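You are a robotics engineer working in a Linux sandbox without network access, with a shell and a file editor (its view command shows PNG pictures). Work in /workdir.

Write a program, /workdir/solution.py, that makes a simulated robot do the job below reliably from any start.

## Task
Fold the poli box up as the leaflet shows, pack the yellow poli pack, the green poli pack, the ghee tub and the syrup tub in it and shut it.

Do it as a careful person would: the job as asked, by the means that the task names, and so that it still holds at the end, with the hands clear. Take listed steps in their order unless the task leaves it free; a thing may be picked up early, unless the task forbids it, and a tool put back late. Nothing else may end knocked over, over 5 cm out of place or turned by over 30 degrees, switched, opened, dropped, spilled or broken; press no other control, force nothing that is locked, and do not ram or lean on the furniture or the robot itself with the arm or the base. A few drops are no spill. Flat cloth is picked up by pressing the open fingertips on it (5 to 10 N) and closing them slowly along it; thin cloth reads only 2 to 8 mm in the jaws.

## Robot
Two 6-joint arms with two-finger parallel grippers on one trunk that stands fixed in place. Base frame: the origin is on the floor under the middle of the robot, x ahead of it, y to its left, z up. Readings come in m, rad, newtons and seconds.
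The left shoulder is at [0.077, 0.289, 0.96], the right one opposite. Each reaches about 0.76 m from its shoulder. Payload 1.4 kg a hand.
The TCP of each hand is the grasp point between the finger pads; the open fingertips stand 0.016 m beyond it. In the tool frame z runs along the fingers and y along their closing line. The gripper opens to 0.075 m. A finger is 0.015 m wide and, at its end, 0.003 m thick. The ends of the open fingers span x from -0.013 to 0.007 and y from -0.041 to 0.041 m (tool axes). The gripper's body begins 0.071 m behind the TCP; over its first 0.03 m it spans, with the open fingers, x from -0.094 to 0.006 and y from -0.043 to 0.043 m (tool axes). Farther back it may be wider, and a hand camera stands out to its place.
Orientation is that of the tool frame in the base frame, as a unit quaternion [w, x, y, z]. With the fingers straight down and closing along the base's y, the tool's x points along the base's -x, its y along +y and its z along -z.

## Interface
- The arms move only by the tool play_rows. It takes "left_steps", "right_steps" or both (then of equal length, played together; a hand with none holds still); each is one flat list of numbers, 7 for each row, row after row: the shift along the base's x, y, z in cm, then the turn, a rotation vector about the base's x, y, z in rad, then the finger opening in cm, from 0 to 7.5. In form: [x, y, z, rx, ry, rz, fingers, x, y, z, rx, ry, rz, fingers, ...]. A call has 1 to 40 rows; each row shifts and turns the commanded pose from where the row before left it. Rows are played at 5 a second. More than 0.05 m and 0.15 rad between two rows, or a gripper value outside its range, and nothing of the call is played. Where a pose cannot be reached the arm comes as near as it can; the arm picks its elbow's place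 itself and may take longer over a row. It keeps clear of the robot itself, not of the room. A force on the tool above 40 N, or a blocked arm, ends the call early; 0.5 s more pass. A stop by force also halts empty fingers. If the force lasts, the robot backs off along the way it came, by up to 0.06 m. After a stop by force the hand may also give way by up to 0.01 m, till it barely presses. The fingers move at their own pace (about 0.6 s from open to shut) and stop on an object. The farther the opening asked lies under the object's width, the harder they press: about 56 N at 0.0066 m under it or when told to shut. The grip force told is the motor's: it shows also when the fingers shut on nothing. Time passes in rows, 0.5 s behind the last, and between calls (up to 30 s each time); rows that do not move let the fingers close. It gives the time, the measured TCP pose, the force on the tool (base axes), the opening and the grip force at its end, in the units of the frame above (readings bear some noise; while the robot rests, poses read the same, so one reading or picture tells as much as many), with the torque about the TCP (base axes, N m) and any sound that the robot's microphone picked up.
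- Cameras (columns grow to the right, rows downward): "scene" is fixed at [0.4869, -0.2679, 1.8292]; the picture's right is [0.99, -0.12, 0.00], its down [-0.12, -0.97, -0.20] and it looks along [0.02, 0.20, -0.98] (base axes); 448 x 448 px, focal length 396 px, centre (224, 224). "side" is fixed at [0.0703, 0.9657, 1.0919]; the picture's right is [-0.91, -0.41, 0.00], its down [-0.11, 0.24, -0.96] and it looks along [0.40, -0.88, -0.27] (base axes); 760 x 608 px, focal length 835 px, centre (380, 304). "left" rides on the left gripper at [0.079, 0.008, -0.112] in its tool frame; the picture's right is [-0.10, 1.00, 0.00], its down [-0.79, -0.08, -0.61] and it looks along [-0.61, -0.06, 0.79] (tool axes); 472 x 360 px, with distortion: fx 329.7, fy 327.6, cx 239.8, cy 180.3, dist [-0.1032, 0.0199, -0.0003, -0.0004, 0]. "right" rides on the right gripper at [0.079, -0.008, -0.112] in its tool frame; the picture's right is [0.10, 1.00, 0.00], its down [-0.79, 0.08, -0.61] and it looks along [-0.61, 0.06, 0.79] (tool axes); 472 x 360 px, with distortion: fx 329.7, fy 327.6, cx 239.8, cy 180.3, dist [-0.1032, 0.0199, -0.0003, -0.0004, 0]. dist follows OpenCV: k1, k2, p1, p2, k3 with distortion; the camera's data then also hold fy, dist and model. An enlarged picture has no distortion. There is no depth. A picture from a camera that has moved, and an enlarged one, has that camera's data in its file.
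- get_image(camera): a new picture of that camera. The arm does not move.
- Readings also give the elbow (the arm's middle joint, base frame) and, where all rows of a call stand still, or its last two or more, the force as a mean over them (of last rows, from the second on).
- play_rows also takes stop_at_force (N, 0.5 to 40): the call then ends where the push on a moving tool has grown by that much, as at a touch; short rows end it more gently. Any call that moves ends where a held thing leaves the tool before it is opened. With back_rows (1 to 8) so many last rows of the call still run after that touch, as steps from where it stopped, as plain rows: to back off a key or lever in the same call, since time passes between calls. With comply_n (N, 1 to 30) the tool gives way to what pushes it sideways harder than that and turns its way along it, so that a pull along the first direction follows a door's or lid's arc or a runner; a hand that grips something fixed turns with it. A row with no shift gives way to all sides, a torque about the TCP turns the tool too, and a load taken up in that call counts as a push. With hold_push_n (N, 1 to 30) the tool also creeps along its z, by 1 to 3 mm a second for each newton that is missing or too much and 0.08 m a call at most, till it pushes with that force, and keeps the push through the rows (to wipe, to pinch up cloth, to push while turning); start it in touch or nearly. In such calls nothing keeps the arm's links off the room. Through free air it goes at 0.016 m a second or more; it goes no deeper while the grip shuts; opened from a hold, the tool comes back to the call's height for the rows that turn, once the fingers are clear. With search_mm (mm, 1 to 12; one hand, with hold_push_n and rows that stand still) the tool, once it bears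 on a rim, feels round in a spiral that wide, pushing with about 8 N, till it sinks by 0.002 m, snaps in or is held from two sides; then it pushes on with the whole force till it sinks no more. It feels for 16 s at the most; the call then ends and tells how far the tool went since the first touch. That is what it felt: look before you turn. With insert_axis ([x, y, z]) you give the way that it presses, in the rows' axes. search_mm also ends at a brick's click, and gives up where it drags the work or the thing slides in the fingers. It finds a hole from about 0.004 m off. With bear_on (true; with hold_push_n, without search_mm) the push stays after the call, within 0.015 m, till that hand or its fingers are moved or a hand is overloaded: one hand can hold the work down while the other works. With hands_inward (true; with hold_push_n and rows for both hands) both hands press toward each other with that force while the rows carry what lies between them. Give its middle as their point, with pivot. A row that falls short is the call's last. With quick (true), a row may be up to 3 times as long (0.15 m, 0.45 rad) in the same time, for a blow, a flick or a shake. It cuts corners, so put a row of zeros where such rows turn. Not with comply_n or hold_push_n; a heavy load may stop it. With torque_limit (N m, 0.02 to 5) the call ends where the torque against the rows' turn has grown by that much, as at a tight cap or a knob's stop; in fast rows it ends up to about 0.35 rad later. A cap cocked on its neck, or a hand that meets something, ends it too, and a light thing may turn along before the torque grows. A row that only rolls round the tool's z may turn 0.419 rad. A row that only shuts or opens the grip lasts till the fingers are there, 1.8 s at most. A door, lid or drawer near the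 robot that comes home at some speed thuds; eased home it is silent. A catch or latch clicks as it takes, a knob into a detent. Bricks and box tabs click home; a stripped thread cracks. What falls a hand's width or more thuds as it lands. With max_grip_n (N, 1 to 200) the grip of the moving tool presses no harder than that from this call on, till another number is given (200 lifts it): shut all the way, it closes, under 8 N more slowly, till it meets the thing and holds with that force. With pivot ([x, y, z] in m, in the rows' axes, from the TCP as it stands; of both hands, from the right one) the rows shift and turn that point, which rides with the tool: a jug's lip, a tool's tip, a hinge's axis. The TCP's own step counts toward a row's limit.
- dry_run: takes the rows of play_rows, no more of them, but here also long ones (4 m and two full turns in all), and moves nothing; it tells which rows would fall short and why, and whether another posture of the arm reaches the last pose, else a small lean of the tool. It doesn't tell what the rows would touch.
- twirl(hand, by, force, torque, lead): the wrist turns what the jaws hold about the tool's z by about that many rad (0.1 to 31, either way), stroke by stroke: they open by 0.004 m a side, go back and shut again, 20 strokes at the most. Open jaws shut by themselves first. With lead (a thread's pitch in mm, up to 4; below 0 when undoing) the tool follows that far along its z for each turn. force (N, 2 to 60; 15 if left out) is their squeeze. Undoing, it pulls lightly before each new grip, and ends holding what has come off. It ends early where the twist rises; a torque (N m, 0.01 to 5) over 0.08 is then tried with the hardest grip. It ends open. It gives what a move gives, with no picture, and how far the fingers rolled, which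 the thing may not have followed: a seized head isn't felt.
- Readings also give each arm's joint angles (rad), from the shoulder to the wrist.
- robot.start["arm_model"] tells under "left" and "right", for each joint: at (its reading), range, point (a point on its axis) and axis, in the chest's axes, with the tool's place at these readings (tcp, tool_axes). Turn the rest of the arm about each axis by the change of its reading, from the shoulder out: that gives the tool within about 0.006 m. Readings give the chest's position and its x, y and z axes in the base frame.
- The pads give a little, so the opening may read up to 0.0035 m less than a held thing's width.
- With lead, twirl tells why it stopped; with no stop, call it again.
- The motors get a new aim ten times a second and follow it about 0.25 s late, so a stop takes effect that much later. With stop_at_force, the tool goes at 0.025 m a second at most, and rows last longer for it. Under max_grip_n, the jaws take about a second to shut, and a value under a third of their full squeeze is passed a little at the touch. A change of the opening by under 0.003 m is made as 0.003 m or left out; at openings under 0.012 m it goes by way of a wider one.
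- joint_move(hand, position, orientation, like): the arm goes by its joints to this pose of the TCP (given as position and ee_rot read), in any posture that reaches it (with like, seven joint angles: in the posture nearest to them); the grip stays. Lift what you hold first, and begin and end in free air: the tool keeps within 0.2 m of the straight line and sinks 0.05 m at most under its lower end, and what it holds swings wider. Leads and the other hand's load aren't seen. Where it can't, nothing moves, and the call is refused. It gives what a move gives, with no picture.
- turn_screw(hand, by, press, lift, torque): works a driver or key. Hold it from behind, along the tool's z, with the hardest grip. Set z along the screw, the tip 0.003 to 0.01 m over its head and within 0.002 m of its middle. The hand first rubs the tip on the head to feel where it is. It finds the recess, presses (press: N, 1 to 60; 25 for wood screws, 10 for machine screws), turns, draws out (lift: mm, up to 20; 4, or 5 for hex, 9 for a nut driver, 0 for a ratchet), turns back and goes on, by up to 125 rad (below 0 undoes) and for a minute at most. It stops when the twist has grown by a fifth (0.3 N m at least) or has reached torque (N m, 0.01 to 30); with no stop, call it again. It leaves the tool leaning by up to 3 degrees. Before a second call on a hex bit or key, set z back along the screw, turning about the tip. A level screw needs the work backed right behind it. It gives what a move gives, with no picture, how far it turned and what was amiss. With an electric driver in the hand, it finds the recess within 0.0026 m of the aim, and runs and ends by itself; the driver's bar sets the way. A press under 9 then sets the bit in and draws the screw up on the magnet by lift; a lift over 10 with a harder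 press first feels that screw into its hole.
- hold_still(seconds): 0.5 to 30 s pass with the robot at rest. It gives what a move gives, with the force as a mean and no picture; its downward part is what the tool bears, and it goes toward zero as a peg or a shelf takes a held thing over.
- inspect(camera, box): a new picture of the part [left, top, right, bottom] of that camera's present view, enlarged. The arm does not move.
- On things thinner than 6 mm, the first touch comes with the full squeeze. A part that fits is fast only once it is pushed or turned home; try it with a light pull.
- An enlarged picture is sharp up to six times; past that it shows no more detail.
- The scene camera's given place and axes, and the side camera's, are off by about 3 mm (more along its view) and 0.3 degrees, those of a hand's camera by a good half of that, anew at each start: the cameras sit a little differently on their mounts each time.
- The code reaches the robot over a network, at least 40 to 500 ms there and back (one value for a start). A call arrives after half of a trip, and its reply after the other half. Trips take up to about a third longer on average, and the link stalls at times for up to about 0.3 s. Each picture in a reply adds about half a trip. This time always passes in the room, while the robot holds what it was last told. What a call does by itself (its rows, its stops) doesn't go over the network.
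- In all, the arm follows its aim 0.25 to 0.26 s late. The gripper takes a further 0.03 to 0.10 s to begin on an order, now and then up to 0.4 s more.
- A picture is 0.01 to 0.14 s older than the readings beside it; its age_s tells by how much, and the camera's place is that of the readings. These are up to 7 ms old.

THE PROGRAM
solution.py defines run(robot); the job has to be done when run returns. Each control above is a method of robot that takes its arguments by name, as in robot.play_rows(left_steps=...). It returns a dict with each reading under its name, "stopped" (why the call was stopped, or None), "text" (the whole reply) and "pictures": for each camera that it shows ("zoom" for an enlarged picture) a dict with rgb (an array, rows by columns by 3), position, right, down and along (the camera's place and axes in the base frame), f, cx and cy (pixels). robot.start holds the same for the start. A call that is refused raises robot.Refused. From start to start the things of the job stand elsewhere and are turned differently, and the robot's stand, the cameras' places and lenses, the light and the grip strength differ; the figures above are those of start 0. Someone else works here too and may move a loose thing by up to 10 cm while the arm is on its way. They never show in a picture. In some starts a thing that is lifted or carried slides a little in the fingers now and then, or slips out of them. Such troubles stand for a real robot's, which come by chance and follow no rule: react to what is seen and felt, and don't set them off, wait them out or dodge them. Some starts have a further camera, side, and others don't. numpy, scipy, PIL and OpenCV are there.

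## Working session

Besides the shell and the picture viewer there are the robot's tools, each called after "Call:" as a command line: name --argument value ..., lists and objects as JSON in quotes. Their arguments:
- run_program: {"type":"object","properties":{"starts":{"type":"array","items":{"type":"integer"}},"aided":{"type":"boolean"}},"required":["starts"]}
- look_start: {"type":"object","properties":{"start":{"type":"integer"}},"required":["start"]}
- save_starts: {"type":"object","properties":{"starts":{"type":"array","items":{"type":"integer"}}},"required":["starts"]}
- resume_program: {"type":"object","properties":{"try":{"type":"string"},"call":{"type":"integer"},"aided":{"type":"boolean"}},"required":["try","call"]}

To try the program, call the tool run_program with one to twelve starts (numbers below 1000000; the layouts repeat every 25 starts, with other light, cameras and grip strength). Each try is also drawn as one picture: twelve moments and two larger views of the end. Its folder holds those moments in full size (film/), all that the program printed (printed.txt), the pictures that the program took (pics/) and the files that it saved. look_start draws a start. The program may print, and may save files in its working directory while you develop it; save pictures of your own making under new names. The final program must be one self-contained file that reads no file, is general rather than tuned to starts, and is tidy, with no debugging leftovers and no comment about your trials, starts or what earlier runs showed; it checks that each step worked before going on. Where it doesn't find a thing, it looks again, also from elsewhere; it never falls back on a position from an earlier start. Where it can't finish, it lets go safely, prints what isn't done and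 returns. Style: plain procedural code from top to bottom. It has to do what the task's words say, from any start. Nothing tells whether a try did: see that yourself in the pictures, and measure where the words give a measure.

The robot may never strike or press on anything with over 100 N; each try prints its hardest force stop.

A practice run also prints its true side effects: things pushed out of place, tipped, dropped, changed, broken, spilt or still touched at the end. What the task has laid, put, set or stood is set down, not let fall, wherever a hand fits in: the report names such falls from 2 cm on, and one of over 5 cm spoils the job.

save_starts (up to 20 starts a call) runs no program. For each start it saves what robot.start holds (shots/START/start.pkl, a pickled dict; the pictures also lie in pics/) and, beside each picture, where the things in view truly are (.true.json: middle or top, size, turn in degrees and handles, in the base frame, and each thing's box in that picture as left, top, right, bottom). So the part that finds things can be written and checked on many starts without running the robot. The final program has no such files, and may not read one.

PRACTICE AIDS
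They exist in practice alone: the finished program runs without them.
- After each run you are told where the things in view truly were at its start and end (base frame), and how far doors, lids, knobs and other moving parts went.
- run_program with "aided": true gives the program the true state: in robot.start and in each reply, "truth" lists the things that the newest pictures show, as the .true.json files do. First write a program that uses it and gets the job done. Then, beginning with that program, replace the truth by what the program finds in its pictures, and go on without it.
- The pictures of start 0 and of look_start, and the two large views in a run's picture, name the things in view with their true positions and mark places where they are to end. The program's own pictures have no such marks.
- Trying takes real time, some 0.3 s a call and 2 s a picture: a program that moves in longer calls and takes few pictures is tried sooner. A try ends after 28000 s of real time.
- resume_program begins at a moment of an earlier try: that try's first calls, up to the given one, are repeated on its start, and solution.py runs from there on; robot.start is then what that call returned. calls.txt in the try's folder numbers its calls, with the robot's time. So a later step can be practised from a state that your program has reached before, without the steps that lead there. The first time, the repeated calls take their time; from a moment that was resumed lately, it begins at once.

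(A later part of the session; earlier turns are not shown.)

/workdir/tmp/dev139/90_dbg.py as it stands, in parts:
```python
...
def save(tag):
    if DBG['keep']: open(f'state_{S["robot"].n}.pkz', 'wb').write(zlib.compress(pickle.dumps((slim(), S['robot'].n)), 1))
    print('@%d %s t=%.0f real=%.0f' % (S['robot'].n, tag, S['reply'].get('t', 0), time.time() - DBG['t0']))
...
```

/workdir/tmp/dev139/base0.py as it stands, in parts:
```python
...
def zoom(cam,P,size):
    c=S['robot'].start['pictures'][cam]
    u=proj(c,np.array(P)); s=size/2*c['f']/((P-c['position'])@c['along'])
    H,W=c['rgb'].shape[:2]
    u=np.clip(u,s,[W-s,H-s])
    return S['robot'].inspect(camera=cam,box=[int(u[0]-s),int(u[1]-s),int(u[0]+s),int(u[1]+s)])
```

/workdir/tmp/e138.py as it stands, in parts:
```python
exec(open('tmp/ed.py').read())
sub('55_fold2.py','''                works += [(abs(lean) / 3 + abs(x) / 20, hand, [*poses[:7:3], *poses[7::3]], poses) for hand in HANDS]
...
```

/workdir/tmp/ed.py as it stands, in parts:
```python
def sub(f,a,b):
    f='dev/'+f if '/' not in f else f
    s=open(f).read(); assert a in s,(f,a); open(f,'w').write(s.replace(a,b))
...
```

```bash
cd /workdir; python3 - <<'EOF'
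import glob
from PIL import Image, ImageDraw
W=Image.new('RGB',(6*260,260*5))
def put(f,k):
    i=Image.open(f).convert('RGB').resize((260,260)); ImageDraw.Draw(i).text((4,4),f[14:18]+' '+f[-12:],fill=(255,255,0)); W.paste(i,(k%6*260,k//6*260))
z=lambda n: sorted(glob.glob('runs/139_start%d/pics/*zoom.png'%n))
for k,f in enumerate(z(1091)[-18:]): put(f,k)
for k,f in enumerate(z(1092)[-2:]+sorted(glob.glob('runs/139_start1092/film/*'))[-2:]+z(1097)[-3:-1]): put(f,18+k)
for k,f in enumerate(z(1099)[-5:]+sorted(glob.glob('runs/139_start1099/film/*'))[-3:-2]): put(f,24+k)
W.save('tmp/a.png')
EOF
tail -22 runs/139_start1092/calls.txt | tr '\n' '|'; echo; sed -n '/^def path_to\|^def travel/,$p' dev/25_plan.py; grep -n "out of reach" -B22 -A6 dev/20_arm.py | cut -d- -f2-; sed -n '/^def shut_job/,/^def tray_home/p' dev/65_shut.py; sed -n '/^def best_station/,/^def ready/p' dev/45_slide.py
```

```text
145 604.8 s play_rows|146 605.8 s play_rows|147 606.7 s play_rows|148 608.7 s play_rows|149 609.6 s play_rows|150 610.6 s play_rows|151 611.6 s play_rows|152 612.5 s play_rows|153 613.5 s play_rows|154 614.5 s play_rows|155 615.4 s play_rows|156 616.4 s play_rows|157 617.3 s play_rows|158 618.3 s play_rows|159 619.3 s play_rows|160 620.2 s play_rows|161 621.8 s play_rows|162 629.4 s play_rows|163 630.3 s joint_move|164 632.2 s play_rows|165 634.0 s play_rows|166 640.6 s play_rows|
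def travel(hand, pose, height=90, thing=None, **options):
    """Go up, across by the joints, and down to a pose, by the lowest way that is clear, if the thing is still there."""
    start, rng = S["aim"][hand], np.random.default_rng(0)
    low, high = S["ranges"][hand].T + S["cal"][hand][:6] + [[0.04, 0.04, 0.42, 0.04, 0.04, 0.04], [-0.04] * 6]
    solids = [SHELF, *S["room"].values(), *(panels() if "box" in S else [])]
    lifts, best = height + np.array([0, 50, 110, 170]), (-np.inf, None)
    for k in range(300):
        ends = lifts[[k // 3] * 2] if k < 12 else rng.choice(lifts, 2)
        q0, q1 = (np.clip(hovering(hand, a, lift), low, high) for a, lift in zip((start, pose), ends))
        middle = (q0 + q1) / 2
        via = (middle, middle - [0, 0.35, 0, -0.2, 0, 0], (middle + PARKED) / 2)[k % 3] + rng.normal(0, 0.3, 6) * (k >= 12)
        via = np.clip(via, low + 0.06, high - 0.06)
        across = swing(hand, q0, via, pose[2]) + swing(hand, via, q1, pose[2])
        p, R, opening, _ = (a[0] for a in stacked([across]))
        middles = balls(hand, inverse(hand, p, R)[0], opening)
        gaps = [distance(middles, solid).min() for solid in solids] + [(middles[..., 2] - RADII).min() - TABLE - 0.025]
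        gaps += [(p @ A.T - b).max(-1).min() - 0.045 for A, b in solids if options.get("carrying")]
        clear = min(min(gaps) / MM, apart(middles, standing(other(hand)))[0], 25)
        if clear > best[0] + 2:
            best = clear, line(start, pose_at(hand, q0, start[2])) + across
        if best[0] > 22 - k / 12:
            break
    if thing:
        play({hand: best[1]})
        make_sure(thing)
    play({hand: best[1] * (not thing) + line(best[1][-1], pose, 25)}, **options)


def park(hand):
    """Lift the hand and put it out of the way."""
    goal = pose_at(hand, PARKED, S["aim"][hand][2])
    if np.linalg.norm(goal[0] - S["aim"][hand][0]) > MM:
        travel(hand, goal, 130)
    p, R = S["sent"][hand]
    if hand in S["unsure"] or np.linalg.norm(p - read_pose(hand)[0]) > 0.012:
        S["reply"] = S["robot"].joint_move(hand=hand, position=p.tolist(), like=S["reply"][hand + "_joint angles"],
                                           orientation=np.roll(Rotation.from_matrix(R).as_quat(), 1).tolist())
        S["unsure"].discard(hand)


def let_go():
    """From whatever state: take off all load, open the fingers, draw them back and park the hands; a holding one goes last."""
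    for _ in range(4):
        try:
            first, last = sorted(HANDS, key=lambda hand: (gap(hand) < 1, -S["aim"][hand][0][2]))
            if gap(last) < 1 and S["aim"][last][0][2] < TABLE + 0.03:
                move(last, loaded(S["aim"][last], -EZ * 8))
            for hand in (first, last):
                p, R, opening, _ = S["aim"][hand]
                if p[2] < TABLE + 0.3:
                    move(hand, (p, R, opening, NO_LOAD))
                    opening = 75.0 * (gap(hand) > 1)
                    for _ in range(2):
                        if gap(hand) < opening - 5:
                            play({hand: [(p, R, opening, NO_LOAD)] * 5}, max_grip_n=200)
                    back = p + (EZ - 3 * R[:, 2]) * 0.01
                    if inverse(hand, back, R)[1] > 0.03:
                        move(hand, (back, R, opening, NO_LOAD), step=10)
                park(hand)
            return
        except Setback as reason:
            print("while drawing back:", reason)
    raise Trouble("the hands cannot get clear")


def retract():
    """Draw both hands up from where they start, and turn them aside."""
    paths = {}
    for hand in HANDS:
        high = np.r_[joints(hand)[0], PARKED[1:]]
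        paths[hand] = swing(hand, joints(hand), high, 75.0) + swing(hand, high, PARKED, 75.0)
    play(paths)
    for hand in HANDS:
        park(hand)
        give = jacobian(hand, q) @ load / STIFFNESS
        share = min(1.0, MOST_GIVE / (np.linalg.norm(forward(hand, q + give)[0] - p) + 1e-9))
        command = q - joint_errors(hand, q, load * share) + give * share + S["lead"][hand]
        p, R = forward(hand, np.clip(command, S["ranges"][hand][:, 0] + [0, 0, 0.3, 0, 0, 0], S["ranges"][hand][:, 1]), AS_READ)[:2]
        shift, spin = p - p0, rotvec(R @ R0.T)
        shift *= min(1.0, 0.049 / (np.linalg.norm(shift) + 1e-9))
        spin *= min(1.0, 0.148 / (np.linalg.norm(spin) + 1e-9))
        rows += [*(shift * 100), *spin, np.clip(opening / 10, 0, 7.5)]
        p0, R0 = p0 + shift, rot(spin) @ R0
    S["sent"][hand], S["aim"][hand] = (p0, R0), poses[-1]
    return [float(v) for v in rows]


def play(paths, carrying=False, **options):
    """Move the hands through poses, one a row. A move that is cut short is a setback."""
    count, first = max(len(path) for path in paths.values()), 0
    while first < count:
        rows = range(first, min(first + 40, count))
        steps = {hand + "_steps": rows_for(hand, [path[min(k, len(path) - 1)] for k in rows]) for hand, path in paths.items()}
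        reply = S["reply"] = S["robot"].play_rows(**steps, **options)
        S["clicks"] += sum(line.count("click") for line in reply["text"].splitlines() if line.startswith("heard"))
        first += len(rows)
176:        if reply["stopped"] or "hand out of reach" in reply["text"]:
            for hand in paths:
                rebase(hand)
            row = re.search(r"stopped in row (\d+).*left the tool", reply["text"])
            short = np.array(re.findall(r"short by ([\d.]+) m and ([\d.]+) rad", reply["text"]), float)
            if row and not carrying:
                first = rows[0] + int(row[1])
            elif reply["stopped"] or not len(short) or (short > [0.005, 0.07]).any():
184:                raise Setback(reply["stopped"] or "a pose was out of reach")


def move(hand, *poses, step=35.0, rows=1, **options):
    path, last = [], S["aim"][hand]
    for pose in poses:
        path += line(last, pose, step, rows)
def shut_job():
    works = []
    for flip in (-1, 1):
        for lean in (-12, 0, 15):
            for side in (-20, -10, 0, 10, 20):
                draw, tuck = strokes = shut_stroke(flip, lean, side)
                keys = [draw[0], draw[3], draw[5], tuck[1], tuck[6], tuck[8], tuck[-1]]
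                works += [(max(lean, 0) / 3 + abs(side) / 2, hand, keys, strokes) for hand in HANDS]
    return works, [], backing_options, [], *[lid_state(a) for a in np.linspace(180 - ajar(), 180, 5)]


def righting(hand, pose):
    """The added load that would bring a hand to the height over the lid and to the pitch of a pose."""
    (p, R), J = true_pose(hand), jacobian(hand, joints(hand))
    ways = np.array([[*box_axes() @ turn(EX, -15) @ EZ, 0, 0, 0], [0, 0, 0, *box_axes()[:, 0]]])
    give = J.T / STIFFNESS @ J + np.diag([4e-4] * 3 + [0.01] * 3)
    return ways.T @ np.linalg.solve(ways @ give @ ways.T, ways @ np.r_[pose[0] - p, rotvec(pose[1] @ R.T)])


def tuck_flap(hand, tuck, backing, last_try):
    """Go through the tuck step by step, and each time make up for what the hand is off. Tells whether the lid has gone down."""
    more = NO_LOAD
    for k, pose in enumerate(tuck):
        path = line(S["aim"][hand], (*pose[:3], pose[3] + more), 5, 3)
        held = line(S["aim"][other(hand)], loaded(backing, -pose[3][:3] * [1, 1, 0]), rows=len(path))
        play({hand: path, other(hand): held}, max_grip_n=200)
        ahead = (true_pose(hand)[0] - pose[0] - true_pose(other(hand))[0] + backing[0]) @ box_axes()[:, 1]
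        if k < 8 and not last_try and not -0.016 < ahead < 0.03:
            return False
        more = more + 0.7 * righting(hand, pose) if k < 8 else more * 0.6
        more /= max(1, np.linalg.norm(more[:3]) / 8, np.linalg.norm(more[3:]) / 1.2)
    return (true_pose(hand)[0] - tuck[-1][0])[2] < 0.01


def shut_lid(hand, strokes, hold):
    if ajar() < 8:  # sliding the box has pressed it down
        return
    draw, tuck = strokes
    backing, rest = (*hold[2][0][:3], NO_LOAD), dict(S["angles"])
    behind = displaced(backing, box_axes()[:, 1] * 0.02)
    travel(hand, draw[0], 200, "box")
    move(hand, *draw[1:], step=10)
    S["angles"].update(lid_state(160))
    travel(other(hand), behind, 110)
    S["angles"] = rest
    move(other(hand), backing, step=5)
    S["utmost"].clear()
    for tries in range(4):
        if tuck_flap(hand, tuck, backing, tries == 3):
            break
        move(other(hand), backing)
        shift = box_axes()[:, 1] * ((true_pose(other(hand))[0] - backing[0]) @ box_axes()[:, 1])
        backing, *tuck = (displaced(pose, shift) for pose in (backing, *tuck))
    move(hand, (*tuck[-1][:3], NO_LOAD), raised(tuck[-1], 110), step=6)
    move(other(hand), backing, behind, step=5)


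def flush_job():
    """One fingertip presses the lid down till the other one comes to rest on the front wall."""
    works = []
    for flip in (-1, 1):
        for lean in (-35, -18, 0, 18, 35):
            axes = turn(EY, lean) @ facing(EY, flip)
            poses = [tool((0, -78, z + abs(lean) / 12), axes, 28, force=-EZ * force) for z, force in ((100, 0), (52, 2), (51, 14))]
            works += [(abs(lean) / 3, hand, poses, poses) for hand in HANDS]
    return works, []


def clear_way():
    """Bring the box to where it can be shut, and lay back what has shifted in it on the way."""
    for _ in range(3):
        try:
            ready(shut_job, 44)
        except Setback as reason:
            recover(reason)
            look_at("box")
            continue
        for name in GOODS:
            measure(name, corrected(scene_picture(surroundings(name, 0.035))), 0.035, 20)
        if not any(map(in_the_way, GOODS)):
            return
        for name in filter(in_the_way, GOODS):
            pack(name)


def shut_box():
    clear_way()
    good = np.clip(plan(*shut_job())[0] - 2, 25, 44)
    for _ in range(6):
        if ajar() < 3:
            return
        job, act = (flush_job, press_down) if ajar() < 8 else (shut_job, shut_lid)
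        attempt(job, act, {"back wall": 88.0, "lid": 93.0, "lid flap": 87.0}, good)
        good = 44
    raise Trouble("the lid does not stay shut")


def tray_home():
def best_station(job, least, enough):
    """The merit of the best place for a job, if it has more than the least, and the way there."""
    start, (boxes, lengths, route) = S["box"], ways("box")
    works, obstacles, holds, hold_obstacles, *shapes = job + (None, [])[len(job) - 2:]
    kept = (np.round((boxes - start)[:, [0, 1, 3]] / GRID[[0, 1, 3]]).sum(1) % 2 == 0) | (len(boxes) < 1500)
    reach = np.array([np.linalg.norm((boxes[:, :3] - foot)[:, :2], axis=1) for foot, _ in S["feet"].values()])
    kept &= (reach.max(0) < 0.68 if holds else True) & (reach.min(0) < 0.56)
    if shapes:
        kept[kept] = elbow_room("box", boxes[kept], swept(shapes)[::2], None, shapes) > 10
    boxes, costs, tried = boxes[kept], 18 * lengths[kept], []
    stretch = np.maximum(reach.max(0)[kept] - 0.54, 0) * bool(holds)
    hopes = 50 + rough_merits(works, start, boxes, [tray_solid()], obstacles) - costs - 100 * stretch
    while len(boxes) and len(tried) < 70:
        k, best = hopes.argmax(), max([least] + [entry[0] for entry in tried])
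        if hopes[k] <= best + 2 or len(tried) > 8 and best > enough:
            break
        S["box"] = boxes[k]
        moved = [(*option[:2], [carried(pose, start, boxes[k]) for pose in option[2]], None) for option in works]
        merit = plan(moved, carried_solids(obstacles, start, boxes[k]), holds, carried_solids(hold_obstacles, start, boxes[k]), *shapes)[0]
        S["box"] = start
        tried.append((merit - costs[k], k))
        off = np.linalg.norm((boxes - boxes[k]) * WAY, axis=1)
        hopes = np.where(off < 0.03, -np.inf, hopes - np.clip(hopes[k] - tried[-1][0], -10, 35) * 0.7 * np.exp(-(off / 0.09) ** 2))
    for merit, k in sorted(tried, reverse=True)[:6]:
        if merit > least and (path := route(boxes[k])) is not None:
            return merit, path
    return -np.inf, None


def stow_tray(least):
    """Slide the tray out of the way, to where a hand can still take it with the least merit. Tells whether it has moved."""
    trays, lengths, route = ways("tray")
    outlines = placed(shape_of("tray")[::3], trays)[..., :2]
    gains = np.minimum(np.linalg.norm(outlines - [0.42, 0.08], axis=-1).min(1), 0.3) - 0.12 * lengths
    better = np.argsort(-gains)[:600]
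    better = better[gains[better] > gains[lengths.argmin()] + 0.02]
    options, start, fixed, riding = handles("tray")
    better = better[rough_merits(options, start, trays[better], fixed, riding) > least]
    path = best_route(trays[better], gains[better], route)
    if path is not None:
        slide("tray", path)
    return path is not None


def best_route(poses, merits, route):
    """The way to the best of these poses that has one, or None."""
    return next((path for k in spread(poses, merits, 6) if (path := route(poses[k])) is not None), None)


def spread(poses, merits, count):
    """Indices of the best poses that lie well apart."""
    merits, chosen = merits.copy(), []
    while len(chosen) < count and np.isfinite(merits).any():
        chosen.append(merits.argmax())
        merits[np.linalg.norm((poses - poses[chosen[-1]]) * WAY, axis=1) < 0.035] = -np.inf
    return np.array(chosen, int)


def ready(job, good=50):
```

View /workdir/tmp/a.png

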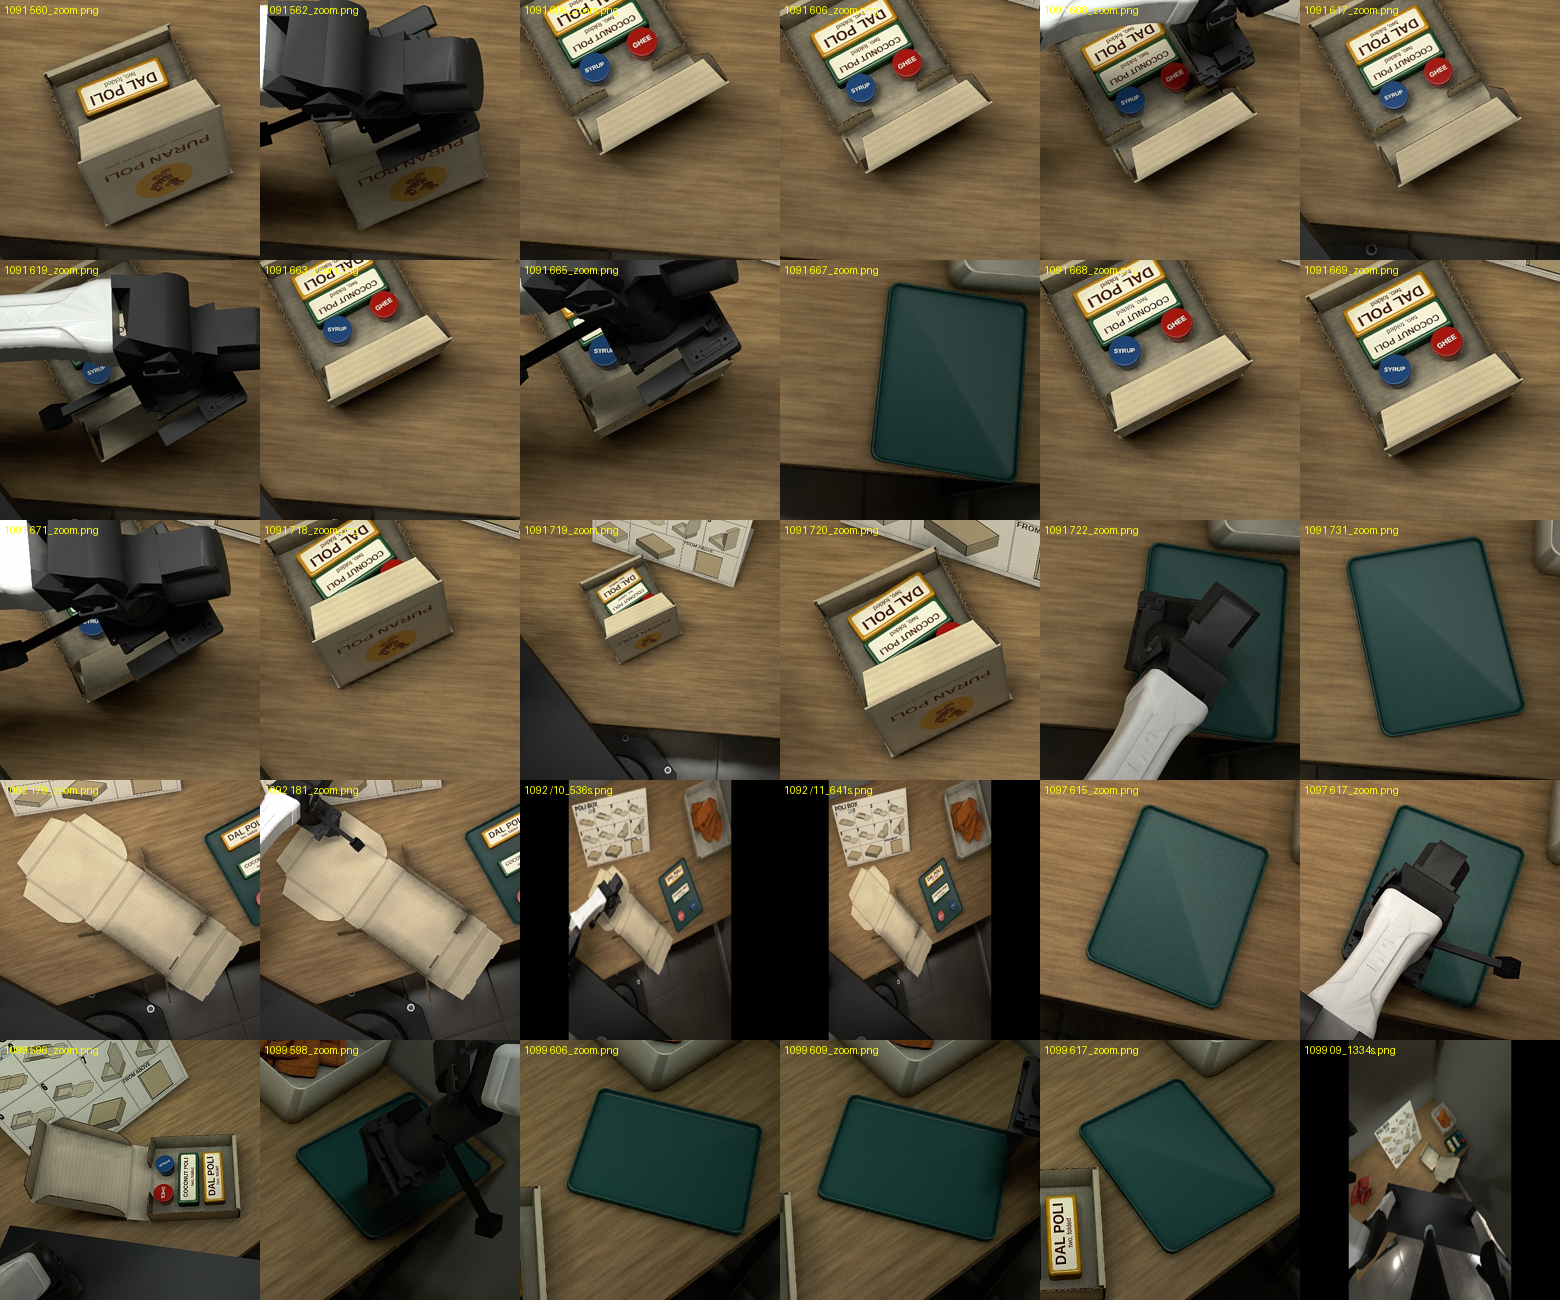

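```bash
cd /workdir; python3 - <<'EOF'
exec(open('tmp/ed.py').read())
sub('25_plan.py','''a holding one goes last."""
    for _ in range(4):''','''a holding one goes last."""
    for _ in range(8):''')
EOF
cat dev/[1-8]?_*.py > solution.py; python3 -m py_compile solution.py && diff tmp/clean139.py solution.py; cp solution.py tmp/clean140.py
```

```text
602c602
<     for _ in range(4):
---
>     for _ in range(8):
```

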